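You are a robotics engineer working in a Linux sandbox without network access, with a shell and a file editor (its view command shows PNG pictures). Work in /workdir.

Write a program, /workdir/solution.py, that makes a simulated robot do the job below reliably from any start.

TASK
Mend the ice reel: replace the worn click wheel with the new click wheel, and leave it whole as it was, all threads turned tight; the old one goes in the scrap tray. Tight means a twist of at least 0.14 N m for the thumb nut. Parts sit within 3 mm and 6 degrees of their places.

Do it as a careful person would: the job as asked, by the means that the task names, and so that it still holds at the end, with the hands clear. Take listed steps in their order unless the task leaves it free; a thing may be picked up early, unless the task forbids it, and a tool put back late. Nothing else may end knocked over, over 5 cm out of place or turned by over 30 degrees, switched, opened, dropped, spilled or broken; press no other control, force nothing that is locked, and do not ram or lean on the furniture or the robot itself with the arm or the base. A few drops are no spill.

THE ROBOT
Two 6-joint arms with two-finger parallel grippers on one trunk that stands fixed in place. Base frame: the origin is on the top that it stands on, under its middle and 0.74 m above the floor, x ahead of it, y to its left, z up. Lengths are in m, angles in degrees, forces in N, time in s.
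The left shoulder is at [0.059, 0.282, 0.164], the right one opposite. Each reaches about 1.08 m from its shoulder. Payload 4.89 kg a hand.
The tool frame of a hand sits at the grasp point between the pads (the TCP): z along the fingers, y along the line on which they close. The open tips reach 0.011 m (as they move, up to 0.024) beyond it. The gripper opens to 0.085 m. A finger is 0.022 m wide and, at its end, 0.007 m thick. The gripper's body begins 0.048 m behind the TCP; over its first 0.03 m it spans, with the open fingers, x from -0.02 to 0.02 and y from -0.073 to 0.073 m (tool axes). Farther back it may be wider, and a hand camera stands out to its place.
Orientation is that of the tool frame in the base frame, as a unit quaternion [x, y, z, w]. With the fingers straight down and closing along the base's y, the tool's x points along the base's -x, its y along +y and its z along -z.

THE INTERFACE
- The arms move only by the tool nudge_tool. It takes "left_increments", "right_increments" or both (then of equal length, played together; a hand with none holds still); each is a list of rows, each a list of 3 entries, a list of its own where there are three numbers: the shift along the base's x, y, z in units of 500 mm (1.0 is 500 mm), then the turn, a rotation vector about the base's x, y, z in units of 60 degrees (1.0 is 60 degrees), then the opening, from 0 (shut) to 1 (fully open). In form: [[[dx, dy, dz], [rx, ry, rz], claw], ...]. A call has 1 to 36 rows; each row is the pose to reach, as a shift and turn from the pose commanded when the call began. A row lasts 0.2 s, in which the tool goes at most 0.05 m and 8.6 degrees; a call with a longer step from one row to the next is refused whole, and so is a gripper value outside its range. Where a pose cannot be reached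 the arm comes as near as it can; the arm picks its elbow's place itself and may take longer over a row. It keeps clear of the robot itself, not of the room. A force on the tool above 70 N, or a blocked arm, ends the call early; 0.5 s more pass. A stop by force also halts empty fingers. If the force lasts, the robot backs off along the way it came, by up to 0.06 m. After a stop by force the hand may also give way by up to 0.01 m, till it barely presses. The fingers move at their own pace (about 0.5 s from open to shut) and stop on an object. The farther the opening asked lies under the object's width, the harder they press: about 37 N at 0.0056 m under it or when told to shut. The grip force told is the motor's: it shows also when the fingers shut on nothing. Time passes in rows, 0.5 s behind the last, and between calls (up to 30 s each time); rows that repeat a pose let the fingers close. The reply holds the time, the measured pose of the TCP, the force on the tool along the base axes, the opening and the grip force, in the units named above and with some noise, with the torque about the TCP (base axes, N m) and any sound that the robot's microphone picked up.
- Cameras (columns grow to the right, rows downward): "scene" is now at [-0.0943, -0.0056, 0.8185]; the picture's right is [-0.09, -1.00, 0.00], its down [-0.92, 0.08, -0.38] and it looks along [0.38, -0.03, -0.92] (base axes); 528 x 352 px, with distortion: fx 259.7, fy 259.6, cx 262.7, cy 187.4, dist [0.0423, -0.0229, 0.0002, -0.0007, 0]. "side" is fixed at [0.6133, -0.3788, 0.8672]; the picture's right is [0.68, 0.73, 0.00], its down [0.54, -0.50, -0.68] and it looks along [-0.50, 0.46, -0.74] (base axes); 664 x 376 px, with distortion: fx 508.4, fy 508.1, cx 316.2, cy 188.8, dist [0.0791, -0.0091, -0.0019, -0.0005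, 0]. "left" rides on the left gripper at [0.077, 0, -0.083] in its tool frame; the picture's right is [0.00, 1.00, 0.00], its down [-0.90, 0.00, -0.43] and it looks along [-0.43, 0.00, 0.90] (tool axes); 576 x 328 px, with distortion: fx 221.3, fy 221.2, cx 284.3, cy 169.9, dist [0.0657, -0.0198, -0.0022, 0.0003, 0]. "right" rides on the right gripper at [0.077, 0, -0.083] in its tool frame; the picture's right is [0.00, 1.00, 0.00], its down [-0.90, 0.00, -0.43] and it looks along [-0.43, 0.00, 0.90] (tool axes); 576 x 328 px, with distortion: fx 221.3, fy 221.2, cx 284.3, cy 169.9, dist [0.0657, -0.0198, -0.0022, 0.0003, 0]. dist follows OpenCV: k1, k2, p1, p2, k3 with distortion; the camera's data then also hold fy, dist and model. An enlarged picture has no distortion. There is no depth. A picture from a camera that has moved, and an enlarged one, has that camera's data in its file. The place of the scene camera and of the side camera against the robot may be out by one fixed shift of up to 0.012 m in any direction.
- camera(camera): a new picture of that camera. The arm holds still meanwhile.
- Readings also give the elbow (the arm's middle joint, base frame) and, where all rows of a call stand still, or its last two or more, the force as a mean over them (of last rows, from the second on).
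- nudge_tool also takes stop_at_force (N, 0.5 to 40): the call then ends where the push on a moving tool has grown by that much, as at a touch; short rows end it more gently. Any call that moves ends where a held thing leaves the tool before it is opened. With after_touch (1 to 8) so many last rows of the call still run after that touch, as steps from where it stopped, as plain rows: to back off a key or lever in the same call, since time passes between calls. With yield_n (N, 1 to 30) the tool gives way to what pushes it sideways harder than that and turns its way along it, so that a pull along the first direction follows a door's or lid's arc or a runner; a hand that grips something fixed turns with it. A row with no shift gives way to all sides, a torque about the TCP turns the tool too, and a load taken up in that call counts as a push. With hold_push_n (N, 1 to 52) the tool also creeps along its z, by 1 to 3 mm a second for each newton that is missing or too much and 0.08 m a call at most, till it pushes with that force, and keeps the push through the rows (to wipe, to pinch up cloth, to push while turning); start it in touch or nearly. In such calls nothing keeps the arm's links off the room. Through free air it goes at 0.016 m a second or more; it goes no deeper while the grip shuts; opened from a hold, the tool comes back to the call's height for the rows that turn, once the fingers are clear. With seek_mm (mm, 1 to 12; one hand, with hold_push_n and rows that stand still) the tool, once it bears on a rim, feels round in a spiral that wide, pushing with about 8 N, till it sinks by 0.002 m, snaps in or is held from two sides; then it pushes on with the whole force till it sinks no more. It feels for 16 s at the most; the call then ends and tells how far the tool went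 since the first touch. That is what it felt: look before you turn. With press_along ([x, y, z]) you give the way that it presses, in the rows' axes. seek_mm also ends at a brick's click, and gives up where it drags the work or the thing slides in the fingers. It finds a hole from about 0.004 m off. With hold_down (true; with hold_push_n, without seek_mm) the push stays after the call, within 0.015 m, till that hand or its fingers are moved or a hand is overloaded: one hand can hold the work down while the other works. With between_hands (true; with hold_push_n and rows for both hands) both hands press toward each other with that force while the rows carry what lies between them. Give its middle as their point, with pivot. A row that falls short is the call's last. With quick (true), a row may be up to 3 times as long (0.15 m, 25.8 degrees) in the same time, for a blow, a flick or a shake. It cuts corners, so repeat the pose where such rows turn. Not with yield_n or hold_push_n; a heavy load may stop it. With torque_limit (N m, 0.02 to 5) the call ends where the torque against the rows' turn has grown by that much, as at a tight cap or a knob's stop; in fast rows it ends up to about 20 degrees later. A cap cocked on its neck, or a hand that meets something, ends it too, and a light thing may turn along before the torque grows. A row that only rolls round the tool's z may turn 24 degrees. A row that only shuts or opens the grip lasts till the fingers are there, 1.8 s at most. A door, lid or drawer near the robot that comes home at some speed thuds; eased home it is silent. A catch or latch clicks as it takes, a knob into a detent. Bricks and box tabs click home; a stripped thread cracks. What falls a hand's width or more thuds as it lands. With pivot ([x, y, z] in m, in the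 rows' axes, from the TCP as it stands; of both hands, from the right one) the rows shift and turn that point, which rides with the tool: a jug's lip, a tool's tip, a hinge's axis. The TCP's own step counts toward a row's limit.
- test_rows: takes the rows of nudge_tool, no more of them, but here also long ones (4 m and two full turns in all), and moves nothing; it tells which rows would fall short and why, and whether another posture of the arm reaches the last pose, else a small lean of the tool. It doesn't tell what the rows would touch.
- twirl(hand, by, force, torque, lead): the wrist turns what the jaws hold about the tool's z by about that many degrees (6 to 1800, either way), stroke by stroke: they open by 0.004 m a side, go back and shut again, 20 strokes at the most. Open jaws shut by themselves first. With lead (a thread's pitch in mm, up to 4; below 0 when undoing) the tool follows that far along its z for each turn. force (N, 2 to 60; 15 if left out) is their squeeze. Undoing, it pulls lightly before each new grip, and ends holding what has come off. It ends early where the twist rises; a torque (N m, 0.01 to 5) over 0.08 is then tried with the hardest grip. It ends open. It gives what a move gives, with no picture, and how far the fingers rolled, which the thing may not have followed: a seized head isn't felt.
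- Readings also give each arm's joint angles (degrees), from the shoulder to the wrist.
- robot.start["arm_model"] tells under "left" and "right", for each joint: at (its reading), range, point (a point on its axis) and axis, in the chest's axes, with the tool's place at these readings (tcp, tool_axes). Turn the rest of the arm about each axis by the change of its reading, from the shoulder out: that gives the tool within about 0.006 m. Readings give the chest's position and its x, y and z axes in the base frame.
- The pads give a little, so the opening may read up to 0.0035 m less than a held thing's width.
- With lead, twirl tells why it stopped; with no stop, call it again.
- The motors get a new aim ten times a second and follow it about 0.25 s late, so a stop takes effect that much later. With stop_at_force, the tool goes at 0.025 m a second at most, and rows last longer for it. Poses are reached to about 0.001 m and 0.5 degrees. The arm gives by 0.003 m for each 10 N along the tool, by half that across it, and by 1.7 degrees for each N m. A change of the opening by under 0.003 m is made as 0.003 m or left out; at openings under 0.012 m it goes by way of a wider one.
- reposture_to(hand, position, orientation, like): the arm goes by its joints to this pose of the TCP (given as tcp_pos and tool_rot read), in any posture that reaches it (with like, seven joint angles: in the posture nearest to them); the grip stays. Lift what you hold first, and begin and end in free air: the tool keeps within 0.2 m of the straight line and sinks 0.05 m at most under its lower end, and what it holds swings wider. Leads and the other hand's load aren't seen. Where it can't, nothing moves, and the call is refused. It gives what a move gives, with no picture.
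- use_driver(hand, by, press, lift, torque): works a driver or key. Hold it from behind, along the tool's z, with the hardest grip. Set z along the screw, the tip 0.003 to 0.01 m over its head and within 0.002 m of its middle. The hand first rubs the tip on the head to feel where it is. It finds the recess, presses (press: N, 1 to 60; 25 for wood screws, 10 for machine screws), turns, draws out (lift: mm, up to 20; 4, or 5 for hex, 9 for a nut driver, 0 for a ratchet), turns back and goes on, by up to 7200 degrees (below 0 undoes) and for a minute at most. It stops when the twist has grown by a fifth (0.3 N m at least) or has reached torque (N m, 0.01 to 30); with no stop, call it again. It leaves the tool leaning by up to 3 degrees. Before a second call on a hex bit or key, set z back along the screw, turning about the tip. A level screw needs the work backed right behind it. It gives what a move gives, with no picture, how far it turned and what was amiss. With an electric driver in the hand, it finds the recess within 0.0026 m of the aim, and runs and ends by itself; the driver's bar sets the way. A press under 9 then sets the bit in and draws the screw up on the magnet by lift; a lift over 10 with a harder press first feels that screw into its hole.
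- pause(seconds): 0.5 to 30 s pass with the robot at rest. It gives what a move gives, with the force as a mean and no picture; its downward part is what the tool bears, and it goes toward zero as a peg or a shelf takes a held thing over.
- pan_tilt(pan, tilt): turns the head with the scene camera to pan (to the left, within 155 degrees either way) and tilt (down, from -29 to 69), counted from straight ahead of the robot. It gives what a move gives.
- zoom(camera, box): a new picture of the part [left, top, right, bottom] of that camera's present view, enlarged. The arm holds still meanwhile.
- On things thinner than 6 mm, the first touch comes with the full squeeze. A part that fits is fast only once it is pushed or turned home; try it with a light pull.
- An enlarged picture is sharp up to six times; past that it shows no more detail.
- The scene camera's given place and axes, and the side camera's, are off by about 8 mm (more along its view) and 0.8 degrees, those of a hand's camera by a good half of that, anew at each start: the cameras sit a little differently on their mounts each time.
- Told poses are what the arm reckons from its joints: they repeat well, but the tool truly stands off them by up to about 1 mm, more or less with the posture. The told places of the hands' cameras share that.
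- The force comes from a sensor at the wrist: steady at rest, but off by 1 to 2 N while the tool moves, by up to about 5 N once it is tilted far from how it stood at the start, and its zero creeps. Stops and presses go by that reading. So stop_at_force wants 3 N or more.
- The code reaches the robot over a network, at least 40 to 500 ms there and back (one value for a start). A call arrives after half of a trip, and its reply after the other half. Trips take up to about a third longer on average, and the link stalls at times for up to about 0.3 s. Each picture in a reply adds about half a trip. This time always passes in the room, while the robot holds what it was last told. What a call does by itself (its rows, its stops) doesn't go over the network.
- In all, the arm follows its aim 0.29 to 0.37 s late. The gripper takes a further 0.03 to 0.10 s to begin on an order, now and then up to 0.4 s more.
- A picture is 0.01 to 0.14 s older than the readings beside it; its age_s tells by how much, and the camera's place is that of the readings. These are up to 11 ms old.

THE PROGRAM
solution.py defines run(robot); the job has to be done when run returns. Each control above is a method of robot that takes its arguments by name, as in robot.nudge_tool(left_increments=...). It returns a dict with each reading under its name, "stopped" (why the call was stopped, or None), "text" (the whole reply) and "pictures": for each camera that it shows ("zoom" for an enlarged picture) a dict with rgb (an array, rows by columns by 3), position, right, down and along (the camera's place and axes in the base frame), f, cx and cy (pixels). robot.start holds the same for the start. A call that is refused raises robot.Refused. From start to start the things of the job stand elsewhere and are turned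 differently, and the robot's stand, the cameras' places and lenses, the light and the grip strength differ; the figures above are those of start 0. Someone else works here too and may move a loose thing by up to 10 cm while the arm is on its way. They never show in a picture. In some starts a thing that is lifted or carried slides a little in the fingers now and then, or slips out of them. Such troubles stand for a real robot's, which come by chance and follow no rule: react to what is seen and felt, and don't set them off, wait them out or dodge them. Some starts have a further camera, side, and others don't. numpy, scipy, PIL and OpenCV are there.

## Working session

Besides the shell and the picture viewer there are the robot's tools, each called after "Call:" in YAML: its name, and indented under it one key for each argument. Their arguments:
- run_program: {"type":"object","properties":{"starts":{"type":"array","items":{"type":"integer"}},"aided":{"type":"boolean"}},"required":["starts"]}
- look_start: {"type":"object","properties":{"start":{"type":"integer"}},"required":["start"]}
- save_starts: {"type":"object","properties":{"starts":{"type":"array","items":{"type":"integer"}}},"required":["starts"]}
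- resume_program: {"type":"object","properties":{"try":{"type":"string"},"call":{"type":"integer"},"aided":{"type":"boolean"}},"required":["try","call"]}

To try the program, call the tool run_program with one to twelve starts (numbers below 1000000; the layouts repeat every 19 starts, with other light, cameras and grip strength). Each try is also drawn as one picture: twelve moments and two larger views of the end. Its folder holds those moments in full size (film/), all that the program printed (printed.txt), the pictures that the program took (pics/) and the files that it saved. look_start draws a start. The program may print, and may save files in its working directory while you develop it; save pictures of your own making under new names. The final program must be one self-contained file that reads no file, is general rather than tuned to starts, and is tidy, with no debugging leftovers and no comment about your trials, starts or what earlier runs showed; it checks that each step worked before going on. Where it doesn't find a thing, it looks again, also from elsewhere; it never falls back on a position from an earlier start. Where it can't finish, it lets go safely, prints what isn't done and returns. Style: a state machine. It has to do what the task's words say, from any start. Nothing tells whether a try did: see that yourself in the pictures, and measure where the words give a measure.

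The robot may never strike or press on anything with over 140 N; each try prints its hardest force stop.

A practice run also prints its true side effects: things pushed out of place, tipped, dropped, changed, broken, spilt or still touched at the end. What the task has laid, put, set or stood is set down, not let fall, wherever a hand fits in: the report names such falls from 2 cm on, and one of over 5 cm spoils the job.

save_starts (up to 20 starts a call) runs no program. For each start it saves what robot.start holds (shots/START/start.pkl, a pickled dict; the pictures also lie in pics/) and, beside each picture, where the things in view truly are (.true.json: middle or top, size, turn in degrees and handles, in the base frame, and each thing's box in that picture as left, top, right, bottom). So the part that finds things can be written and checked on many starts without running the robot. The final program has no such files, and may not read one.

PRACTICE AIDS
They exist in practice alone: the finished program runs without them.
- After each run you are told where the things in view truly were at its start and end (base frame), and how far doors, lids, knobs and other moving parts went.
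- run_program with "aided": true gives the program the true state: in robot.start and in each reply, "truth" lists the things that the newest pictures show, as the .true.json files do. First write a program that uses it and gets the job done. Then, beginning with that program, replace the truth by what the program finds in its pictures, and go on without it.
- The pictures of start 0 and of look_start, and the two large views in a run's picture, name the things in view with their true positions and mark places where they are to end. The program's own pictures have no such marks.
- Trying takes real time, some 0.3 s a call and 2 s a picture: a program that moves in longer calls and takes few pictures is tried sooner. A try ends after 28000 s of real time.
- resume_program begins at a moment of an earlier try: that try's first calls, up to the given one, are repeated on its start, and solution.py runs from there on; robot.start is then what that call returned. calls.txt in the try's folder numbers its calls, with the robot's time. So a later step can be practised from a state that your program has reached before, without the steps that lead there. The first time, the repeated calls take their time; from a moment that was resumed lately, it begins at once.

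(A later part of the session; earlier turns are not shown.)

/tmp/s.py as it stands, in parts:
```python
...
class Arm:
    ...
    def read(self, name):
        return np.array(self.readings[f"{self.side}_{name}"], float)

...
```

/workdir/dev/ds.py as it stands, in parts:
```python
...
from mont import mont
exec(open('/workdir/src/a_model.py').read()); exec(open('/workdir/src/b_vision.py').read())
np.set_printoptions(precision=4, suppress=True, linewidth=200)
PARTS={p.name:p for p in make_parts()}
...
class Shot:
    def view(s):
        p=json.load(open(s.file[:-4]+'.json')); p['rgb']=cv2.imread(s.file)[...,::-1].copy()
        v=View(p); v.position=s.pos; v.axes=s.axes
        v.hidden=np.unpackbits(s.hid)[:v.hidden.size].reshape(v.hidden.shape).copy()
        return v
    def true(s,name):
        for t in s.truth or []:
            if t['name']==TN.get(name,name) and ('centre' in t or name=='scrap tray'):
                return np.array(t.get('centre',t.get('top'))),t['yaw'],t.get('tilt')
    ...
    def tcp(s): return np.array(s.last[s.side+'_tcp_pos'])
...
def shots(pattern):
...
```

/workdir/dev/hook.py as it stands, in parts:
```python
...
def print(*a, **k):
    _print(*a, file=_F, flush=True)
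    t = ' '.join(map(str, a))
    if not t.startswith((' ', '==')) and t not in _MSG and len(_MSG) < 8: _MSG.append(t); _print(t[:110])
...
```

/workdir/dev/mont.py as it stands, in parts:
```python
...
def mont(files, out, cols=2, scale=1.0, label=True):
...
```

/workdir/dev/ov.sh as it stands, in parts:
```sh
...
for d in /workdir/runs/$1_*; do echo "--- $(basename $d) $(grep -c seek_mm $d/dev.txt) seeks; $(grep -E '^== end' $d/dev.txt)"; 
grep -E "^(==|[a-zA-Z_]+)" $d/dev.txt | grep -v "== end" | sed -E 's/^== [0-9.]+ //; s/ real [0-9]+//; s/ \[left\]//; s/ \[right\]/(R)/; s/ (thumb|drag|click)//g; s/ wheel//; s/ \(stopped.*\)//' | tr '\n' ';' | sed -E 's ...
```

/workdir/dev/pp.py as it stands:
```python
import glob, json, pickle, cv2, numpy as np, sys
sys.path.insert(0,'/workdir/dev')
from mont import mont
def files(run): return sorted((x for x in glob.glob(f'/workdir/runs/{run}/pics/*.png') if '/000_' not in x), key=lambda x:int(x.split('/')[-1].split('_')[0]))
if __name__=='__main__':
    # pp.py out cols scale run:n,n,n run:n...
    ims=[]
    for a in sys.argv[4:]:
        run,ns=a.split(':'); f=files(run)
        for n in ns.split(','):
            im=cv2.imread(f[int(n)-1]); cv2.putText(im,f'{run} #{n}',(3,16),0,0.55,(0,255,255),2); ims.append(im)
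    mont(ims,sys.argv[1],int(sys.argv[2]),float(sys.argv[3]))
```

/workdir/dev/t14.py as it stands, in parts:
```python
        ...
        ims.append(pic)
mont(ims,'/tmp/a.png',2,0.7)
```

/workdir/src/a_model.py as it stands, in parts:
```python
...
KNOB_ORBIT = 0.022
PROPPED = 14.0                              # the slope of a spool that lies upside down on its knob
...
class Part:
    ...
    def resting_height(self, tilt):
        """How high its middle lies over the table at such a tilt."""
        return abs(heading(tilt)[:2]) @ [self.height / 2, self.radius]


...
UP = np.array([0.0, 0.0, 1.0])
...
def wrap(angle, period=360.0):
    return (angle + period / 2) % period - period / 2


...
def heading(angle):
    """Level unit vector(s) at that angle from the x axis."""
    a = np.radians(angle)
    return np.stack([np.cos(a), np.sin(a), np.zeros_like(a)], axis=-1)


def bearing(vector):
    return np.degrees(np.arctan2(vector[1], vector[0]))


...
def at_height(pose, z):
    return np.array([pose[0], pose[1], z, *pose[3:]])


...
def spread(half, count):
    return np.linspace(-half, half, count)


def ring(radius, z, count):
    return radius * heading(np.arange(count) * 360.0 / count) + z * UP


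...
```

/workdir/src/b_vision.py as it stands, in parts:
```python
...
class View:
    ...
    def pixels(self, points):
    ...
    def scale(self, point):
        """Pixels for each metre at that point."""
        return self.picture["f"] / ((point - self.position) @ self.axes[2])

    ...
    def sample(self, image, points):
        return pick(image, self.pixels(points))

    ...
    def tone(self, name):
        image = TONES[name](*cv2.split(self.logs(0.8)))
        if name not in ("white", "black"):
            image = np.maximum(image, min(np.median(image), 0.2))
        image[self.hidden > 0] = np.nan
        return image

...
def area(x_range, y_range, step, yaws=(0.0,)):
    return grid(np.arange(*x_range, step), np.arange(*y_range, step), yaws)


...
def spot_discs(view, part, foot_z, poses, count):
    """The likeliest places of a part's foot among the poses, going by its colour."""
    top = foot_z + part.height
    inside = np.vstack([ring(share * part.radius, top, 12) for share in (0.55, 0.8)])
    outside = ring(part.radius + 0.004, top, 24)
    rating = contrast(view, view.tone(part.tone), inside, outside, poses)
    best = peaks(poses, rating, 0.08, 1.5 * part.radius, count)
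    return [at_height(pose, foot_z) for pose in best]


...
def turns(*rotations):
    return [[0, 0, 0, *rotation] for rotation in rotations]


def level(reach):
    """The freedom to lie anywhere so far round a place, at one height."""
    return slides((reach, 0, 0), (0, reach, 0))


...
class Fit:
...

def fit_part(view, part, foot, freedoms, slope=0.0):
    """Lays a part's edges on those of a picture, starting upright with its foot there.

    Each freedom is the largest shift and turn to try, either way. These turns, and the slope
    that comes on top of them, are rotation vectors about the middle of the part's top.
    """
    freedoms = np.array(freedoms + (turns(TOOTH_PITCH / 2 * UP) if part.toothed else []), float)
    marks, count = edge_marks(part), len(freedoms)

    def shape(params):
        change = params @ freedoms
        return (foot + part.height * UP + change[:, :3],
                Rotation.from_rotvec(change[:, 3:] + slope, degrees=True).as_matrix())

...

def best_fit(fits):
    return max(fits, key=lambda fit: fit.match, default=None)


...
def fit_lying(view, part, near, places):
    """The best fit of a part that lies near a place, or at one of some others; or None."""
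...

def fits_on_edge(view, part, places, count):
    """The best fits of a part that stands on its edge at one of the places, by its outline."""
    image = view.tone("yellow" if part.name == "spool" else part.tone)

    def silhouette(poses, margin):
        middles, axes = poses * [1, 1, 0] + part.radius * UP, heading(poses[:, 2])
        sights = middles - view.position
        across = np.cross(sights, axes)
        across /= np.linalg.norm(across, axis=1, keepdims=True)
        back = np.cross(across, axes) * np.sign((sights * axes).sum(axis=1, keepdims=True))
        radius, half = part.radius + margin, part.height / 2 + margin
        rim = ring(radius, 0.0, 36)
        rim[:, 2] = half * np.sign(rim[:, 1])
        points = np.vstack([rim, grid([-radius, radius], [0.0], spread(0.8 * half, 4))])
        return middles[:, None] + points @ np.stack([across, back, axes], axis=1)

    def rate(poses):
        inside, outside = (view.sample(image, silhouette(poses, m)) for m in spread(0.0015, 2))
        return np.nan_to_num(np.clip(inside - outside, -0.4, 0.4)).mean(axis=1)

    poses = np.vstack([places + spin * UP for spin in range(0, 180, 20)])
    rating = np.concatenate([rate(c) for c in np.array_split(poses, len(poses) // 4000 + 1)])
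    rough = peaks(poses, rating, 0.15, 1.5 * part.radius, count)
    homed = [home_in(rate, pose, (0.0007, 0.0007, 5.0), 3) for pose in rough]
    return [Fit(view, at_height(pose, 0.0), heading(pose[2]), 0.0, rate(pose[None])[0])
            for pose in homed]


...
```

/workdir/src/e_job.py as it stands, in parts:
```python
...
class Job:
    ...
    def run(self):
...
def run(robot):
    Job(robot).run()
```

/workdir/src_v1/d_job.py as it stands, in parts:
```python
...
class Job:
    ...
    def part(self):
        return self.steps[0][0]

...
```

Call:
run_program:
  starts: [6100,6101,6102,6103,6104,6105]
  aided: true

```text
start 6100: the program ran to its end; ended at 1390 s after 513 calls; force stops 0; side effects: none; picture: runs/026_start6100/film.png
truly, at the start (base frame, m): new click wheel middle [0.354, -0.392, 0.005], turned -69.0 degrees; reel spool middle [0.23, -0.08, 0.069], turned -90.0 degrees; drag collar middle [0.23, -0.08, 0.079], turned -90.0 degrees; thumb nut middle [0.23, -0.08, 0.093], turned -90.0 degrees; scrap tray top [0.241, -0.23, 0.004], turned 37.0 degrees; reel leaflet middle [0.551, -0.191, 0.133], turned -89.0 degrees; scrap tray middle [0.241, -0.23, 0.012], turned 37.0 degrees
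truly, at the end (base frame, m): new click wheel middle [0.23, -0.08, 0.047], turned -90.0 degrees; reel spool middle [0.42, 0.114, 0.012], turned -144.0 degrees; drag collar middle [0.33, 0.008, 0.013], turned 0.0 degrees; thumb nut middle [0.36, -0.148, 0.013], turned -170.0 degrees; worn click wheel middle [0.258, -0.223, 0.009], turned -39.0 degrees; scrap tray top [0.241, -0.23, 0.004], turned 37.0 degrees; reel leaflet middle [0.551, -0.191, 0.133], turned -89.0 degrees
truly, parts that move: lake window left casement turns from 0 (shut) to 60 (open) degrees: 0 at the start, 0 to 0 on the way, 0 at the end
CHAOS upset thumb nut x1 at [ 0.365  -0.1501  0.    ] yaw -80
CHAOS upset drag collar x1 at [0.3349 0.0004 0.    ] yaw -90
CHAOS upset spool x2 at [0.425  0.1198 0.    ] yaw -0
Not done: fit the spool to the reel; fit the drag collar to the reel; fit the thumb nut to the reel; tighten t

start 6101: the program ran to its end; ended at 2949 s after 1237 calls; force stops 0; side effects: none; picture: runs/026_start6101/film.png
truly, at the start (base frame, m): new click wheel middle [0.304, 0.008, 0.005], turned 97.0 degrees; reel spool middle [0.23, 0.02, 0.069], turned -90.0 degrees; drag collar middle [0.23, 0.02, 0.079], turned -90.0 degrees; thumb nut middle [0.23, 0.02, 0.093], turned -90.0 degrees; scrap tray top [0.22, -0.32, 0.004], turned -90.0 degrees; reel leaflet middle [0.487, 0.073, 0.133], turned -81.0 degrees; tackle window right casement middle [0.819, -0.469, 0.648], turned to 0.0 degrees (shut 0.0, open 60.0); lake window left casement middle [0.819, -0.031, 0.648], turned to 0.0 degrees (shut 0.0, open 60.0)
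truly, at the end (base frame, m): new click wheel middle [0.23, 0.02, 0.047], turned -39.0 degrees; reel spool middle [0.23, 0.02, 0.069], turned -103.0 degrees; drag collar middle [0.23, 0.02, 0.079], turned 115.0 degrees; thumb nut middle [0.335, -0.046, 0.008], turned 118.0 degrees; worn click wheel middle [0.224, -0.319, 0.009], turned -44.0 degrees; scrap tray top [0.22, -0.32, 0.004], turned -90.0 degrees; reel leaflet middle [0.487, 0.073, 0.133], turned -81.0 degrees; scrap tray middle [0.22, -0.32, 0.012], turned -90.0 degrees
truly, parts that move: tackle window right casement turns from 0 (shut) to 60 (open) degrees: 0 at the start, 0 to 0 on the way, 0 at the end; lake window left casement turns from 0 (shut) to 60 (open) degrees: 0 at the start, 0 to 0 on the way, 0 at the end; lake window right casement turns from 0 (shut) to 60 (open) degrees: 0 at the start, 0 to 0 on the way, 0 at the end
CHAOS upset thumb nut x1 at [ 0.3355 -0.0756  0.    ] yaw -90
lift: the spool did not come along
CHAOS upset spool x1 at [ 0.3203 -0.1202  0.    ] yaw -90
CHAOS upset drag collar x1 at [0.3352 0.0001 0.    ] yaw -90
start_thread: the thumb nut does not take its thread
Not done: fit the thumb nut to the reel; tighten the thumb nut.

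start 6102: the program ran to its end; ended at 1763 s after 802 calls; force stops 0; side effects: none; picture: runs/026_start6102/film.png
truly, at the start (base frame, m): new click wheel middle [0.261, -0.237, 0.005], turned 33.0 degrees; reel spool middle [0.33, -0.03, 0.069], turned -90.0 degrees; drag collar middle [0.33, -0.03, 0.079], turned -90.0 degrees; thumb nut middle [0.33, -0.03, 0.093], turned -90.0 degrees; scrap tray top [0.32, -0.37, 0.004], turned -90.0 degrees; reel leaflet middle [0.595, -0.143, 0.133], turned -84.0 degrees; scrap tray middle [0.32, -0.37, 0.012], turned -90.0 degrees
truly, at the end (base frame, m): 
CHAOS upset thumb nut x1 at [0.2298 0.0748 0.    ] yaw -120
drag: the fingers can't get at the thumb nut
CHAOS upset worn click wheel x1 at [0.4405 0.1347 0.    ] yaw 90
CHAOS upset spool x2 at [0.2005 0.0746 0.    ] yaw 60
Not done: fit the spool to the reel; fit the drag collar to the reel; fit the thumb nut to the reel; tighten t

start 6103: the program ran to its end; ended at 2307 s after 1149 calls; force stops 0; side effects: none; picture: runs/026_start6103/film.png
truly, at the start (base frame, m): new click wheel middle [0.302, -0.257, 0.005], turned 125.0 degrees; reel spool middle [0.23, 0.02, 0.069], turned -90.0 degrees; thumb nut middle [0.23, 0.02, 0.093], turned -90.0 degrees; scrap tray top [0.345, -0.039, 0.004], turned 100.0 degrees; reel leaflet middle [0.545, 0.045, 0.133], turned -88.0 degrees; scrap tray middle [0.345, -0.039, 0.012], turned 100.0 degrees
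truly, at the end (base frame, m): new click wheel middle [0.23, 0.02, 0.047], turned 143.0 degrees; reel spool middle [0.23, 0.02, 0.069], turned -91.0 degrees; drag collar middle [0.23, 0.02, 0.079], turned -110.0 degrees; thumb nut middle [0.23, 0.02, 0.093], turned 124.0 degrees; worn click wheel middle [0.348, -0.039, 0.009], turned 41.0 degrees; scrap tray top [0.345, -0.039, 0.004], turned 100.0 degrees; reel leaflet middle [0.545, 0.045, 0.133], turned -88.0 degrees
truly, parts that move: lake window left casement turns from 0 (shut) to 60 (open) degrees: 0 at the start, 0 to 0 on the way, 0 at the end; lake window right casement turns from 0 (shut) to 60 (open) degrees: 0 at the start, 0 to 0 on the way, 0 at the end
CHAOS upset thumb nut x1 at [ 0.3799 -0.2106  0.    ] yaw 70
set_aside: a move ended early (the arm fell short)
CHAOS upset worn click wheel x1 at [ 0.2901 -0.1656  0.    ] yaw -170
CHAOS upset new click wheel x1 at [0.3805 0.0893 0.    ] yaw -60
drag: the fingers can't get at the new click wheel
fit: a move ended early (stopped in row 20 (left hand): the held thing left the tool; the commanded pose is no
The reel is mended, and its thumb nut is tight with 0.21 N m.

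start 6104: the program ran to its end; ended at 1359 s after 618 calls; force stops 0; side effects: none; picture: runs/026_start6104/film.png
truly, at the start (base frame, m): new click wheel middle [0.346, -0.246, 0.005], turned 142.0 degrees; reel spool middle [0.28, -0.13, 0.069], turned -90.0 degrees; drag collar middle [0.28, -0.13, 0.079], turned -90.0 degrees; thumb nut middle [0.28, -0.13, 0.093], turned -90.0 degrees; scrap tray top [0.27, -0.47, 0.004], turned -90.0 degrees; reel leaflet middle [0.507, -0.087, 0.133], turned -90.0 degrees; scrap tray middle [0.27, -0.47, 0.012], turned -90.0 degrees
truly, at the end (base frame, m): new click wheel middle [0.193, -0.083, 0.019], turned -180.0 degrees; reel spool middle [0.478, 0.208, 0.012], turned -166.0 degrees; drag collar middle [0.2, 0.075, 0.005], turned -60.0 degrees; thumb nut middle [0.275, 0.12, 0.008], turned -56.0 degrees; worn click wheel middle [0.27, -0.454, 0.009], turned -79.0 degrees; scrap tray top [0.27, -0.47, 0.004], turned -90.0 degrees; reel leaflet middle [0.507, -0.087, 0.133], turned -90.0 degrees
set_aside: a move ended early (the arm fell short)
CHAOS upset spool x2 at [0.4847 0.2101 0.    ] yaw -10
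scrap: the fingers did not shut on the worn click wheel
CHAOS upset new click wheel x1 at [ 0.1998 -0.0753  0.    ] yaw 90
drag: the fingers can't get at the new click wheel
Not done: fit the new click wheel to the reel; fit the spool to the reel; fit the drag collar to the reel; fit

start 6105: the program ran to its end; ended at 2985 s after 1155 calls; force stops 0; side effects: none; picture: runs/026_start6105/film.png
truly, at the start (base frame, m): new click wheel middle [0.401, -0.008, 0.005], turned -94.0 degrees; reel spool middle [0.33, 0.02, 0.069], turned -90.0 degrees; drag collar middle [0.33, 0.02, 0.079], turned -90.0 degrees; thumb nut middle [0.33, 0.02, 0.093], turned -90.0 degrees; scrap tray top [0.388, -0.134, 0.004], turned -173.0 degrees; scrap tray middle [0.388, -0.134, 0.012], turned -173.0 degrees; reel leaflet middle [0.608, 0.013, 0.133], turned -87.0 degrees
truly, at the end (base frame, m): 
CHAOS upset drag collar x1 at [0.4251 0.0746 0.    ] yaw 110
CHAOS upset worn click wheel x1 at [ 0.3806 -0.2704  0.    ] yaw 0
CHAOS upset spool x1 at [ 0.3949 -0.2697  0.    ] yaw 30
CHAOS upset thumb nut x1 at [ 0.2298 -0.0755  0.    ] yaw -50
start_thread: the thumb nut does not take its thread
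Not done: fit the thumb nut to the reel; tighten the thumb nut.
```

```bash
cd /workdir; f(){ grep -E "^==|CHAOS|^[a-z_]+: |Not done|mended|   sight" runs/026_start$1/dev.txt | sed -n '/CHAOS/,$p' | sed -E 's/ real [0-9]+//; s/ click wheel//g; s/thumb //g; s/drag collar/collar/g' | cut -c1-150; }; f 6100 | head -42
```

```text
CHAOS upset nut x1 at [ 0.365  -0.1501  0.    ] yaw -80
== 367.0 locate nut [left]
   sight nut edge=False -> True foot [ 0.3565 -0.1393  0.    ] tilt 0 spin -80 true ([0.36, -0.148, 0.013], -170.0, 90)
== 553.5 grasp collar [left]
== 567.5 lift collar [left]
CHAOS upset collar x1 at [0.3349 0.0004 0.    ] yaw -90
== 599.8 locate collar [left]
   sight collar edge=False -> True foot [0.3307 0.008  0.    ] tilt 0 spin 0 true ([0.33, 0.008, 0.013], 0.0, 90)
== 669.9 grasp spool [left]
== 687.9 lift spool [left]
CHAOS upset spool x2 at [0.425  0.1198 0.    ] yaw -0
== 736.8 locate spool [left]
   sight spool edge=False -> True foot [0.4215 0.1156 0.    ] tilt 165 spin -138 true ([0.42, 0.114, 0.012], -144.0, 166)
== 745.3 grasp spool [left]
   sight spool edge=True -> True foot [0.4259 0.1204 0.    ] tilt 0 spin 30 true ([0.42, 0.114, 0.012], -144.0, 166)
== 762.5 grasp worn [left]
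== 785.4 lift worn [left]
== 789.0 scrap worn [left]
   sight worn edge=False -> True foot [ 0.2586 -0.2237  0.004 ] tilt 0 spin 50 true ([0.258, -0.223, 0.009], -39.0, 0)
== 808.3 grasp new [left]
   sight new edge=False -> True foot [ 0.3544 -0.3924  0.    ] tilt 0 spin 0 true ([0.354, -0.392, 0.005], -69.0, 0)
== 823.8 lift new [left]
== 826.2 fit new [left]
== 848.6 grasp spool [left]
   sight spool edge=True -> True foot [0.4209 0.1162 0.    ] tilt 165 spin -139 true ([0.42, 0.114, 0.012], -144.0, 166)
== 858.3 grasp spool [left]
   sight spool edge=True -> True foot [0.4264 0.1203 0.    ] tilt 0 spin 35 true ([0.42, 0.114, 0.012], -144.0, 166)
== 871.4 grasp spool [left]
   sight spool edge=True -> True foot [0.4211 0.1158 0.    ] tilt 165 spin -139 true ([0.42, 0.114, 0.012], -144.0, 166)
== 881.0 grasp spool [left]
   sight spool edge=True -> True foot [0.4261 0.1205 0.    ] tilt 0 spin 33 true ([0.42, 0.114, 0.012], -144.0, 166)
== 892.7 grasp spool [left]
   sight spool edge=True -> True foot [0.4209 0.1159 0.    ] tilt 165 spin -139 true ([0.42, 0.114, 0.012], -144.0, 166)
== 902.1 grasp spool [left]
   sight spool edge=True -> True foot [0.4259 0.1205 0.    ] tilt 0 spin 22 true ([0.42, 0.114, 0.012], -144.0, 166)
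== 917.9 grasp spool [left]
   sight spool edge=True -> True foot [0.4209 0.1159 0.    ] tilt 165 spin -139 true ([0.42, 0.114, 0.012], -144.0, 166)
== 928.4 grasp spool [left]
   sight spool edge=True -> True foot [0.4259 0.1206 0.    ] tilt 0 spin 28 true ([0.42, 0.114, 0.012], -144.0, 166)
== 966.1 grasp spool [right]
   sight spool edge=True -> True foot [0.4208 0.1161 0.    ] tilt 165 spin -139 true ([0.42, 0.114, 0.012], -144.0, 166)
== 1001.0 grasp spool [left]
```

```bash
cd /workdir && cat > dev/f.sh <<'E'
#!/bin/bash
grep -E "^==|CHAOS|^[a-z_]+: |Not done|mended|   sight" runs/$1/dev.txt | sed -n '/CHAOS/,$p' | sed -E 's/ real [0-9]+//; s/ click wheel//g; s/thumb //g; s/drag collar/collar/g; s/^== ([0-9]+)\.[0-9] /\1 /; s/ \[(l|r)[a-z]+\]/\/\1/; s/   sight [a-z]+ edge=(.)[a-z]+ -> (.)[a-z]+ foot \[[^]]*\]/  S\1\2/; s/true \(\[[^]]*\], /(/' | cut -c1-90 | tr '\n' ';' | fold -w 4000
echo
E
chmod +x dev/f.sh; for s in 6101 6105 6103; do echo "## $s"; dev/f.sh 026_start$s | cut -c1-2300; done
```

```text
## 6101
CHAOS upset nut x1 at [ 0.3355 -0.0756  0.    ] yaw -90;367 locate nut/l;  STF tilt 0 spin -90 (-180.0, 90);  STF tilt 0 spin -90 (-180.0, 90);  STF tilt 0 spin -90 (-180.0, 90);  STT tilt 90 spin 92 (-180.0, 90);588 grasp nut/l;  STT tilt 90 spin -1 (-180.0, 90);609 grasp nut/l;  STT tilt 90 spin 101 (-180.0, 90);644 grasp nut/r;  STT tilt 90 spin 90 (-180.0, 90);684 lift nut/l;686 turn_over nut/l;  STT tilt 0 spin 89 (122.0, 180);715 grasp collar/l;726 lift collar/l;728 set_aside collar/l;  SFT tilt 0 spin 30 (-60.0, 0);740 grasp spool/l;753 lift spool/l;757 set_aside spool/l;  SFT tilt 0 spin -112 (-111.0, 0);770 grasp worn/l;791 lift worn/l;795 scrap worn/l;  SFT tilt 0 spin 45 (-44.0, 0);816 grasp new/l;  SFT tilt 0 spin 0 (97.0, 0);832 lift new/l;835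 fit new/l;858 grasp spool/l;  SFT tilt 0 spin -112 (-111.0, 0);876 lift spool/l;lift: the spool did not come along;878 recover spool/l;883 locate spool/l;  SFT tilt 0 spin -111 (-110.0, 0);896 grasp spool/l;  STF tilt 0 spin -111 (-110.0, 0);906 locate spool/l;  SFT tilt 0 spin -111 (-110.0, 0);923 grasp spool/l;  STT tilt 0 spin -111 (-110.0, 0);941 lift spool/l;CHAOS upset spool x1 at [ 0.3203 -0.1202  0.    ] yaw -90;977 locate spool/l;  SFT tilt 0 spin 93 (-180.0, 90);1109 grasp spool/l;  STT tilt 90 spin 92 (-180.0, 90);1146 grasp spool/r;  STT tilt 90 spin 91 (-180.0, 90);1190 lift spool/l;1192 turn_over spool/l;  STT tilt 166 spin -31 (-47.0, 166);1228 grasp spool/l;  STT tilt 165 spin -41 (-47.0, 166);1279 lift spool/r;1282 turn_over spool/r;  STT tilt 0 spin 163 (160.0, 0);1327 grasp spool/r;  STT tilt 0 spin 161 (160.0, 0);1367 lift spool/l;1369 fit spool/l;1395 grasp collar/l;  SFT tilt 0 spin 30 (-60.0, 0);1413 lift collar/l;CHAOS upset collar x1 at [0.3352 0.0001 0.    ] yaw -90;1446 locate collar/l;  SFT tilt 0 spin 0 (0.0, 90);1519 grasp collar/l;  STT tilt 90 spin 84 (0.0, 90);1534 grasp collar/l;  STT tilt 90 spin 94 (0.0, 90);1550 lift collar/l;1552 turn_over collar/l;  STT tilt 0 spin 110 (85.0, 180);1581 grasp collar/l;  STT tilt 0 spin 110 (85.0, 180);1599 lift collar/l;1601 fit collar/l;1621 turn_spool collar/l;1621 grasp nut/l;  STT tilt 0 spin 89 (122.0, 180);1639 lift nut/l;1641 start_thread nut/l;start_thread: the nut does not take its thread;1716 recover nut/l;1719 set_aside nut/l;
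ne;2800 grasp nut/r;  SFT tilt 0 spin 74 true None;2842 lift nut/l;2844 start_thread nut/l;start_thread: the nut does not take its thread;2928 recover nut/l;2931 set_aside nut/l;  SFT tilt 0 spin 74 (118.0, 180);2945 give_up nut/l;Not done: fit the nut to the reel; tighten the nut.;== end pictures 277;
## 6105
CHAOS upset collar x1 at [0.4251 0.0746 0.    ] yaw 110;420 locate collar/l;  STT tilt 90 spin 110 (-160.0, 90);599 grasp collar/l;  STT tilt 90 spin 101 (-160.0, 90);626 lift collar/l;629 turn_over collar/l;  STT tilt 0 spin 111 (140.0, 0);661 grasp spool/l;676 lift spool/l;679 set_aside spool/l;  SFT tilt 0 spin -46 (-45.0, 0);693 grasp worn/l;718 lift worn/l;CHAOS upset worn x1 at [ 0.3806 -0.2704  0.    ] yaw 0;756 locate worn/l;  STT tilt 90 spin 0 (-90.0, 90);981 grasp worn/l;  STT tilt 90 spin 1 (-90.0, 90);1008 lift worn/l;1011 turn_over worn/l;  STT tilt 0 spin -109 (-162.0, 0);1044 grasp worn/l;  STT tilt 0 spin -109 (-162.0, 0);1074 lift worn/l;1077 scrap worn/l;  SFT tilt 0 spin -116 (-169.0, 0);1101 grasp new/l;  SFT tilt 0 spin 0 (-94.0, 0);1119 lift new/l;1122 fit new/l;1153 grasp spool/l;  SFT tilt 0 spin -46 (-45.0, 0);1174 lift spool/l;CHAOS upset spool x1 at [ 0.3949 -0.2697  0.    ] yaw 30;1214 locate spool/l;  STT tilt 90 spin 30 (-58.0, 90);1411 grasp spool/l;  STT tilt 90 spin 32 (-58.0, 90);1440 lift spool/l;1443 turn_over spool/l;  STT tilt 0 spin -113 (-111.0, 0);1478 grasp spool/l;  STT tilt 0 spin -113 (-111.0, 0);1498 lift spool/l;1500 fit spool/l;1529 grasp collar/l;  STT tilt 0 spin 111 (140.0, 0);1547 lift collar/l;1550 fit collar/l;1574 turn_spool collar/l;1594 grasp nut/l;  SFT tilt 0 spin -60 (-109.0, 0);1611 lift nut/l;CHAOS upset nut x1 at [ 0.2298 -0.0755  0.    ] yaw -50;1646 locate nut/l;  SFT tilt 0 spin -65 (-141.0, 90);1721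 grasp nut/l;  STT tilt 90 spin 130 (-141.0, 90);1734 grasp nut/l;  STT tilt 90 spin 128 (-141.0, 90);1750 lift nut/l;1753 turn_over nut/l;  STT tilt 0 spin 117 (152.0, 180);1783 grasp nut/l;  STT tilt 0 spin 117 (152.0, 180);1799 lift nut/l;1801 start_thread nut/l;start_thread: the nut does not take its thread;1889 recover nut/l;1892 set_aside nut/l;  SFT tilt 0 spin 102 (137.0, 180);1906 grasp nut/l;  SFT tilt 0 spin 102 (137.0, 180);1923 lift nut/l;1925 start_thread nut/l;start_thread: the nut does not take its thread;2012 recover nut/l;2015 set_aside nut/l;  SFT tilt 0 spin 87 true None;2030 grasp nut/l;  SFT tilt 0 spin 87 true None;2074 lift nut/r;2077 start_thread nut/r;start_thread: the nut does not take its thread;2176 recover nut/r;2179 set_aside nut/r;  SFT tilt 0 spin 87 (123.0, 180);219
## 6103
CHAOS upset nut x1 at [ 0.3799 -0.2106  0.    ] yaw 70;348 locate nut/l;  STT tilt 90 spin 12 (-20.0, 90);530 grasp nut/l;  STF tilt 90 spin 12 (-20.0, 90);549 locate nut/l;  STF tilt 90 spin 12 (-20.0, 90);  STT tilt 90 spin 70 (-20.0, 90);726 grasp nut/l;  STT tilt 90 spin 41 (-20.0, 90);767 grasp nut/r;  STT tilt 90 spin 63 (-20.0, 90);801 grasp nut/l;  STT tilt 90 spin 164 (-20.0, 90);836 grasp nut/r;  STT tilt 90 spin 35 (-20.0, 90);868 grasp nut/l;  STT tilt 90 spin 65 (-20.0, 90);903 grasp nut/r;  STT tilt 90 spin 60 (-20.0, 90);942 lift nut/l;944 turn_over nut/l;  STT tilt 0 spin 95 (48.0, 0);973 grasp collar/l;984 lift collar/l;986 set_aside collar/l;  SFT tilt 0 spin 30 (-60.0, 0);998 grasp spool/l;1010 lift spool/l;set_aside: a move ended early (the arm fell short);1029 recover spool/l;1032 locate spool/l;  SFT tilt 0 spin -116 (-115.0, 0);1044 grasp worn/l;1068 lift worn/l;CHAOS upset worn x1 at [ 0.2901 -0.1656  0.    ] yaw -170;1108 locate worn/l;  STT tilt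 90 spin 9 (100.0, 90);1299 grasp worn/l;  STT tilt 90 spin 10 (100.0, 90);1329 lift worn/l;1332 turn_over worn/l;  STT tilt 0 spin -59 (-12.0, 180);1366 grasp worn/l;  STT tilt 0 spin -59 (-12.0, 180);1392 lift worn/l;1395 scrap worn/l;  SFT tilt 0 spin -5 (41.0, 180);1415 grasp new/l;  SFT tilt 0 spin 0 (125.0, 0);1431 lift new/l;CHAOS upset new x1 at [0.3805 0.0893 0.    ] yaw -60;1467 locate new/l;  STF tilt 0 spin 0 (32.0, 90);  STT tilt 90 spin 0 (32.0, 90);1633 grasp new/l;1633 drag new/l;drag: the fingers can't get at the new;1633 recover new/l;1640 locate new/l;  STT tilt 90 spin 119 (32.0, 90);1797 grasp new/l;  STT tilt 90 spin 125 (32.0, 90);1839 lift new/r;1841 turn_over new/r;  STT tilt 0 spin -4 (-177.0, 180);1871 grasp new/r;  STT tilt 0 spin -4 (-177.0, 180);1905 lift new/l;1907 fit new/l;1932 grasp spool/l;  SFT tilt 0 spin -117 (-115.0, 0);1948 lift spool/l;1950 fit spool/l;1973 grasp collar/l;  SFT tilt 0 spin 30 true None;1989 lift collar/l;fit: a move ended early (stopped in row 20 (left hand): the held thing left the tool; the ;1998 recover collar/l;2002 locate collar/l;  SFT tilt 0 spin 164 true None;2012 grasp collar/l;  STT tilt 0 spin 164 true None;2028 lift collar/l;2031 fit collar/l;2053 turn_spool collar/l;2053 grasp nut/l;  STT tilt 0 spin 95 (48.0, 0);2070 lift n
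```

```bash
cd /workdir && python3 - <<'E' 2>/dev/null
import sys; sys.path.insert(0,'dev')
from ds import *
ims=[]; import collections; seen=collections.Counter()
for s in shots('026_start610[135]'):
    if not s.zoom: continue
    for name in ('thumb nut','drag collar','new click wheel','worn click wheel'):
        if not any(c['fn']=='fit_part' and c['a'][0]==name for c in s.calls): continue
        t=s.true(name)
        if not t or t[2] not in (0,180): continue
        hand=t[0][2]>0.1
        if not hand and (t[0][2]>0.02 or s.tcp[2]>0.1): continue
        key=(name,t[2],hand)
        if seen[key]>=1+(name=='thumb nut'): continue
        seen[key]+=1
        v=s.view(); c=v.pixels(t[0]); r=int(v.scale(t[0])*0.026); im=cv2.imread(s.file)
        im=cv2.getRectSubPix(im,(2*r,2*r),tuple(map(float,c))); im=cv2.resize(im,(260,260))
        if name=='thumb nut': im=np.clip(im*2.0,0,255).astype(np.uint8)
        cv2.putText(im,f'{s.run[-4:]} {name[:5]} {t[2]}',(3,18),0,0.6,(0,255,255),2); ims.append((key,im))
ims.sort(key=lambda x:(x[0][0],x[0][2],x[0][1]))
mont([i for _,i in ims],'/tmp/a.png',6,1.0)
E
```

```text
(no output)
```

View /tmp/a.png

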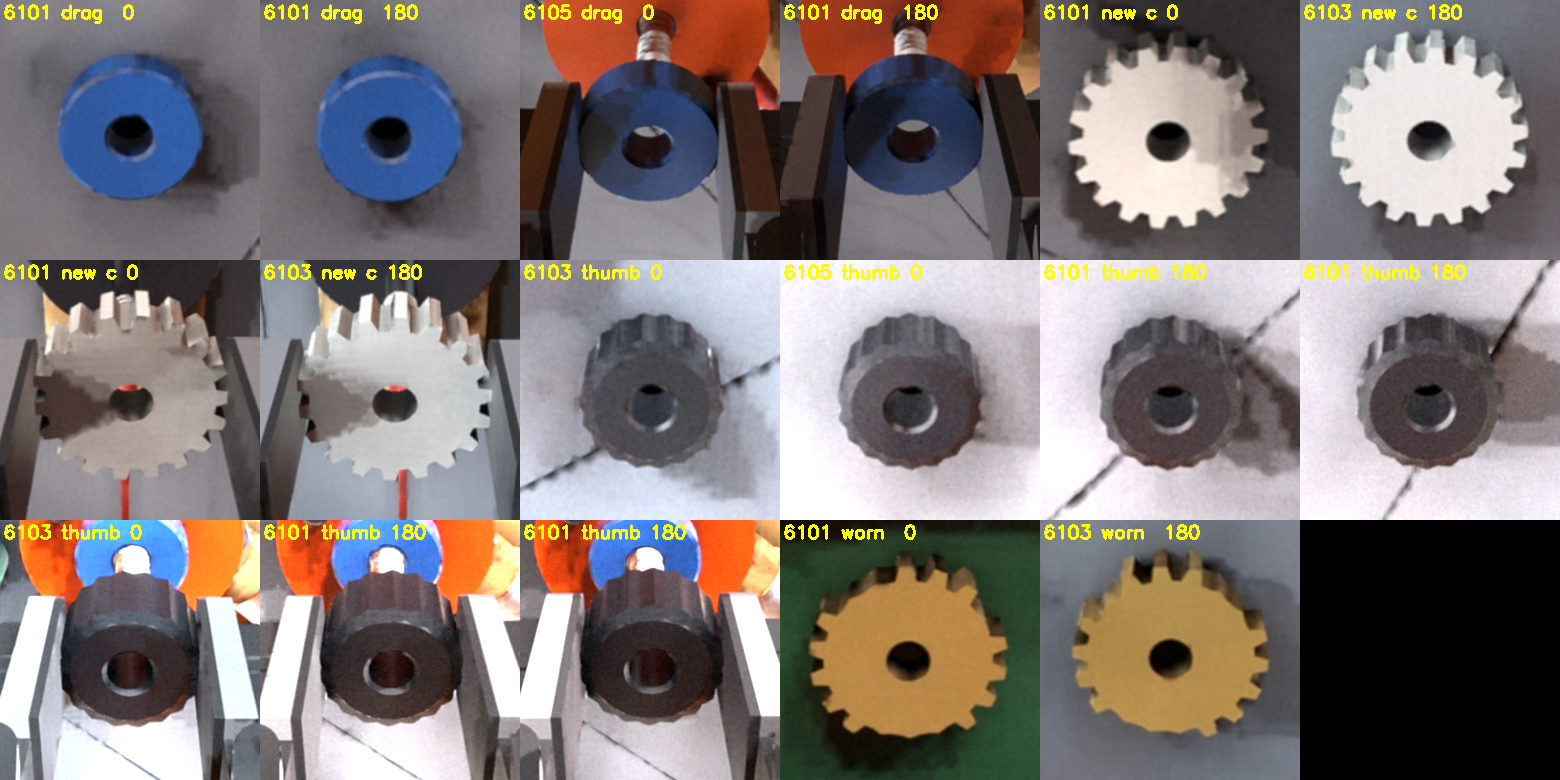

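```bash
cd /workdir && cat > dev/t32.py <<'E'
import sys, time, multiprocessing as mp; sys.path.insert(0,'dev')
import ds
from ds import *
src=open('src/b_vision.py').read()
J=[]
for s in shots('02[56]*'):
    if not s.zoom: continue
    for name,p in PARTS.items():
        t=s.true(name)
        if not t or t[2]!=90 or t[0][2]>0.035: continue
        v=s.view(); c=v.pixels(t[0]); sz=np.array(v.picture['rgb'].shape[1::-1])
        if np.all(abs(c-sz/2)<sz[1]/2-v.scale(t[0])*p.radius): J.append((s,name,t))
print(len(J))
V={'base':[],
 'm1':[('spread(0.0015, 2)','spread(0.001, 2)')],
 'clip1':[('-0.4, 0.4','-1.0, 1.0')],
 'm1clip1':[('-0.4, 0.4','-1.0, 1.0'),('spread(0.0015, 2)','spread(0.001, 2)')],
 'm07':[('spread(0.0015, 2)','spread(0.0007, 2)')],
 'top3':[('1.5 * part.radius, count)','0.001, 4)'),('spread(0.0015, 2)','spread(0.001, 2)')],
}
def one(i):
    s,name,t=J[i]; p=PARTS[name]; v=s.view(); out={}
    places=area(t[0][0]+0.0037+spread(0.012,2),t[0][1]-0.0022+spread(0.012,2),0.0015)
    for k,subs in V.items():
        x=src
        for a,b in subs: assert a in x; x=x.replace(a,b)
        g=dict(vars(ds)); exec(x,g)
        f=g['best_fit'](g['fits_on_edge'](v,p,places,1))
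        out[k]=(f.match,np.linalg.norm(f.foot[:2]-t[0][:2])*1000,abs(wrap(bearing(f.axis)-t[1]-90,180))) if f else (0,99,90)
    fl=fit_lying(v,p,at_height(t[0],0),places)
    return name,s.run,s.n,s.tcp[2],out,fl.match if fl else 0
with mp.Pool(2) as P: R=P.map(one,range(len(J)),5)
pickle.dump(R,open('/tmp/R3.pkl','wb'))
for name in PARTS:
    A=[r for r in R if r[0]==name]; print(name,len(A),'flat',np.sort([r[5] for r in A])[-4:].round(2))
    for k in V:
        a=np.array([r[4][k] for r in A]); print(f'  {k:8} match',np.percentile(a[:,0],[0,10,50]).round(2),'pos',np.percentile(a[:,1],[50,90,100]).round(1),'ang',np.percentile(a[:,2],[50,80,90,100]).round(0))
E
OMP_NUM_THREADS=1 OPENBLAS_NUM_THREADS=1 python3 dev/t32.py 2>&1 | grep -vi warn | tail -40
```

```text
242
thumb nut 129 flat [0.25 0.26 0.26 0.3 ]
  base     match [0.23 0.32 0.36] pos [ 1.3  3.6 10.1] ang [ 2. 10. 29. 89.]
  m1       match [0.2  0.27 0.33] pos [ 1.   2.6 10.7] ang [ 1.  5.  8. 88.]
  clip1    match [0.28 0.41 0.54] pos [ 1.2  3.5 10.4] ang [ 2.  5.  8. 90.]
  m1clip1  match [0.23 0.34 0.44] pos [ 1.   3.  16.2] ang [ 2.  5.  6. 90.]
  m07      match [0.18 0.23 0.28] pos [1.2 3.6 8.2] ang [ 3.  7. 12. 90.]
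  top3     match [0.21 0.28 0.33] pos [1.  2.2 7.7] ang [ 1.  5.  6. 88.]
drag collar 47 flat [0.25 0.27 0.29 0.29]
  base     match [0.26 0.32 0.37] pos [1.7 2.4 7.4] ang [ 2.  5.  6. 10.]
  m1       match [0.22 0.29 0.35] pos [1.1 1.8 8. ] ang [1. 2. 4. 8.]
  clip1    match [0.34 0.47 0.6 ] pos [1.1 2.  8.7] ang [1. 2. 4. 9.]
  m1clip1  match [0.27 0.4  0.53] pos [0.7 1.7 4.1] ang [ 1.  2.  3. 49.]
  m07      match [0.18 0.25 0.32] pos [0.9 1.7 2.2] ang [1. 2. 4. 8.]
  top3     match [0.22 0.29 0.35] pos [1.1 1.8 2.5] ang [1. 2. 4. 8.]
spool 19 flat [0.   0.   0.26 0.27]
  base     match [0.22 0.32 0.37] pos [5.8 6.7 7.2] ang [1. 2. 2. 3.]
  m1       match [0.18 0.24 0.34] pos [5.9 6.6 6.8] ang [ 1.  2.  3. 11.]
  clip1    match [0.43 0.52 0.62] pos [5.7 6.6 7.1] ang [1. 2. 3. 4.]
  m1clip1  match [0.34 0.36 0.51] pos [6.1 7.2 9.1] ang [1. 2. 3. 8.]
  m07      match [0.   0.   0.31] pos [ 6.1 99.  99. ] ang [ 1. 90. 90. 90.]
  top3     match [0.2  0.27 0.34] pos [5.9 6.5 6.8] ang [1. 1. 3. 3.]
worn click wheel 22 flat [0 0 0 0]
  base     match [0.31 0.4  0.4 ] pos [0.8 1.4 1.6] ang [1. 1. 2. 4.]
  m1       match [0.28 0.36 0.39] pos [0.6 1.2 1.4] ang [0. 0. 1. 2.]
  clip1    match [0.41 0.51 0.54] pos [0.6 0.9 1.3] ang [1. 1. 1. 2.]
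  m1clip1  match [0.34 0.44 0.5 ] pos [0.4 0.9 1.3] ang [0. 1. 1. 2.]
  m07      match [0.23 0.31 0.36] pos [0.6 1.2 1.6] ang [0. 1. 2. 4.]
  top3     match [0.28 0.36 0.39] pos [0.6 1.2 1.6] ang [0. 1. 1. 1.]
new click wheel 25 flat [0 0 0 0]
  base     match [0.17 0.21 0.36] pos [ 1.3  3.6 10.1] ang [ 2.  5. 12. 72.]
  m1       match [0.   0.09 0.34] pos [ 1.  62.4 99. ] ang [ 2.  4. 56. 90.]
  clip1    match [0.23 0.25 0.55] pos [1.1 5.2 9.6] ang [ 1.  5. 16. 72.]
  m1clip1  match [0.21 0.22 0.51] pos [0.9 6.6 8.7] ang [ 2.  6. 21. 88.]
  m07      match [0.   0.08 0.31] pos [ 1.  63.4 99. ] ang [ 2.  6. 90. 90.]
  top3     match [0.   0.09 0.35] pos [ 1.  62.4 99. ] ang [ 2.  4. 56. 90.]
```

```bash
cd /workdir && cat > dev/t33.py <<'E'
import sys, time, multiprocessing as mp; sys.path.insert(0,'dev')
from ds import *
p=PARTS['spool']
J=[]
for s in shots('0[12]*'):
    if not s.zoom or s.run.startswith(('011','025')): continue
    if not any(c['fn']=='spot_discs' and c['a'][0]=='spool' for c in s.calls): continue
    F=[c['r'] for c in s.calls if c['fn']=='fit_part' and c['a'][0]=='spool'][:3]
    if not F or not any(c['fn']=='has_tone' and c['r'] for c in s.calls): continue
    f=max(F,key=lambda r:r[3]); J.append((s,f))
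print(len(J), np.histogram([f[3] for s,f in J],np.arange(0,0.85,0.05))[0])
J=[j for j in J if j[1][3]<0.56]
def one(i):
    s,f=J[i]; v=s.view(); foot=f[0]
    raised = foot + (p.resting_height(PROPPED) - p.height / 2) * UP
    fit = best_fit(fit_part(v, p, raised, level(0.007) + turns(4 * heading(way)), PROPPED * heading(way + 90)) for way in range(0, 360, 30))
    orbit=ring(KNOB_ORBIT,0,72); orbit-=np.outer(orbit@fit.axis,fit.axis)
    b=v.sample(v.tone('black'),(fit.foot+p.height*fit.axis+orbit)[None]); r=v.sample(v.tone('red'),(fit.foot+p.height*fit.axis+orbit)[None])
    t=s.true('spool')
    return s.run[-4:],s.n,t and t[2],f[3],fit.match,np.nanmax(b)-np.nanmedian(b),np.nanmin(r),t and abs(wrap(bearing(-fit.axis)-t[1]))
with mp.Pool(2) as P: R=P.map(one,range(len(J)),3)
import collections
G=collections.defaultdict(list)
for r in R: G[r[0],r[2] if r[2] is None else round(r[2]/10)*10].append([x if x is not None else np.nan for x in r[3:]])
for k,a in G.items():
    a=np.array(a); print(k,len(a),*[f'{n} {lo:.2f}..{hi:.2f}' for n,lo,hi in zip(('flat','prop','black','red','ang'),a.min(0),a.max(0))])
E
OMP_NUM_THREADS=1 OPENBLAS_NUM_THREADS=1 python3 dev/t33.py 2>&1 | grep -vi warn | tail -40; for s in 6102 6104; do echo "## $s"; dev/f.sh 026_start$s | head -1 | cut -c1-1700; done
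```

```text
260 [ 0  2 12  7  5 26 17 15  6  7  5  6 31 98 22  1]
('1149', 0) 1 flat 0.56..0.56 prop 0.37..0.37 black 1.49..1.49 red 0.30..0.30 ang 97.35..97.35
('1156', 0) 2 flat 0.54..0.55 prop 0.34..0.35 black 1.28..1.45 red 0.29..0.54 ang 3.64..113.86
('1160', 0) 2 flat 0.54..0.55 prop 0.38..0.47 black 1.21..1.43 red 0.16..0.40 ang 15.12..47.30
('1161', 20) 2 flat 0.28..0.33 prop 0.40..0.47 black 1.24..1.41 red -0.02..0.52 ang 73.42..87.08
('1161', 170) 21 flat 0.27..0.33 prop 0.43..0.74 black 0.01..0.06 red 0.46..0.83 ang 0.58..36.53
('1173', 20) 4 flat 0.26..0.29 prop 0.42..0.45 black 0.91..0.98 red 0.15..0.32 ang 93.36..109.08
('1173', 90) 1 flat 0.25..0.25 prop 0.27..0.27 black 1.29..1.29 red 0.22..0.22 ang 82.99..82.99
('2030', 0) 1 flat 0.51..0.51 prop 0.35..0.35 black 1.19..1.19 red 0.56..0.56 ang 6.33..6.33
('6100', 170) 22 flat 0.37..0.46 prop 0.45..0.73 black 0.02..0.08 red 0.86..0.97 ang 11.37..174.49
('6101', 90) 18 flat 0.10..0.26 prop 0.12..0.35 black 0.17..1.66 red 0.01..0.83 ang 46.04..164.84
('6101', 170) 2 flat 0.36..0.37 prop 0.63..0.68 black 0.04..0.09 red 0.76..0.86 ang 5.92..16.05
('6102', None) 17 flat 0.27..0.38 prop 0.59..0.72 black 0.01..0.06 red 0.40..0.83 ang nan..nan
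('6104', 170) 1 flat 0.37..0.37 prop 0.63..0.63 black 0.05..0.05 red 0.94..0.94 ang 4.92..4.92
('6105', 90) 9 flat 0.10..0.22 prop 0.15..0.31 black 0.06..0.82 red 0.05..0.64 ang 13.93..153.11
## 6102
CHAOS upset nut x1 at [0.2298 0.0748 0.    ] yaw -120;361 locate nut/l;  STT tilt 90 spin -2 (149.0, 90);536 grasp nut/l;536 drag nut/l;drag: the fingers can't get at the nut;536 recover nut/l;544 locate nut/l;  STF tilt 90 spin -2 (149.0, 90);  STF tilt 90 spin -2 (149.0, 90);  STT tilt 90 spin 61 (149.0, 90);699 grasp nut/l;  STT tilt 90 spin 66 (149.0, 90);746 lift nut/r;748 turn_over nut/r;  STT tilt 0 spin 75 true None;776 grasp collar/r;786 lift collar/r;788 set_aside collar/r;  SFT tilt 0 spin -60 true None;800 grasp spool/r;812 lift spool/r;815 set_aside spool/r;  SFT tilt 0 spin -76 true None;827 grasp worn/r;848 lift worn/r;CHAOS upset worn x1 at [0.4405 0.1347 0.    ] yaw 90;881 locate worn/r;  STT tilt 90 spin 94 true None;1043 grasp worn/r;  STT tilt 90 spin 90 true None;1066 lift worn/r;1068 turn_over worn/r;  STT tilt 0 spin 86 true None;1097 grasp worn/r;  STT tilt 0 spin 86 true None;1125 lift worn/r;1128 scrap worn/r;  SFT tilt 0 spin 72 true None;1148 grasp new/r;  SFT tilt 0 spin 0 true None;1162 lift new/r;1164 fit new/r;1190 grasp spool/r;  SFT tilt 0 spin -75 true None;1206 lift spool/r;CHAOS upset spool x2 at [0.2005 0.0746 0.    ] yaw 60;1252 locate spool/r;  SFT tilt 166 spin -3 true None;1260 grasp spool/r;  STT tilt 0 spin -169 true None;1276 grasp spool/r;  STT tilt 166 spin -7 true None;1287 grasp spool/r;  STT tilt 0 spin -167 true None;1301 grasp spool/r;  STT tilt 166 spin -6 true None;1312 grasp spool/r;  STF tilt 166 spin -6 true None;1327 locate spool/r;  SFT tilt 166 spin -5 true None;1340 grasp spool/r;  STT tilt 0 spin 173 true None;1379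 grasp spool/l;  STT tilt 166 spin -7 true None;1416 grasp spool/r;  STF tilt 166 spin -7 true Non
## 6104
CHAOS upset spool x2 at [0.4847 0.2101 0.    ] yaw -10;430 locate spool/l;  SFT tilt 165 spin -161 (-166.0, 166);439 grasp spool/l;  STT tilt 0 spin 14 (-166.0, 166);456 grasp worn/l;475 lift worn/l;scrap: the fingers did not shut on the worn;496 recover worn/l;501 locate worn/l;  SFT tilt 0 spin 90 (-22.0, 0);511 grasp worn/l;  SFT tilt 0 spin 90 (-22.0, 0);531 lift worn/l;534 scrap worn/l;  SFT tilt 0 spin 30 (-79.0, 0);576 grasp new/l;  SFT tilt 0 spin 0 (142.0, 0);591 lift new/l;CHAOS upset new x1 at [ 0.1998 -0.0753  0.    ] yaw 90;626 locate new/l;  STF tilt 0 spin 135 (-180.0, 90);  STF tilt 0 spin 135 (-180.0, 90);  STF tilt 0 spin 135 (-180.0, 90);  STT tilt 90 spin 88 (-180.0, 90);788 grasp new/l;  STF tilt 90 spin 88 (-180.0, 90);809 locate new/l;  STF tilt 90 spin 88 (-180.0, 90);  STF tilt 90 spin 88 (-180.0, 90);  STF tilt 90 spin 88 (-180.0, 90);  STF tilt 90 spin 88 (-180.0, 90);  STF tilt 90 spin 88 (-180.0, 90);  STF tilt 90 spin 88 (-180.0, 90);  STT tilt 90 spin 0 (-180.0, 90);998 grasp new/l;998 drag new/l;drag: the fingers can't get at the new;998 recover new/l;1008 locate new/l;  STF tilt 90 spin 0 (-180.0, 90);  STF tilt 90 spin 0 (-180.0, 90);  STF tilt 90 spin 0 (-180.0, 90);  STT tilt 90 spin 0 (-180.0, 90);1175 grasp new/l;1175 drag new/l;drag: the fingers can't get at the new;1175 recover new/l;1184 locate new/l;  STF tilt 90 spin 0 (-180.0, 90);  STF tilt 90 spin 0 (-180.0, 90);  STF tilt 90 spin 0 (-180.0, 90);  STT tilt 90 spin 0 (-180.0, 90);1350 give_up new/l;Not done: fit the new to the reel; fit the spool to the reel; fit the collar to the reel; ;== end pictures 231;
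```

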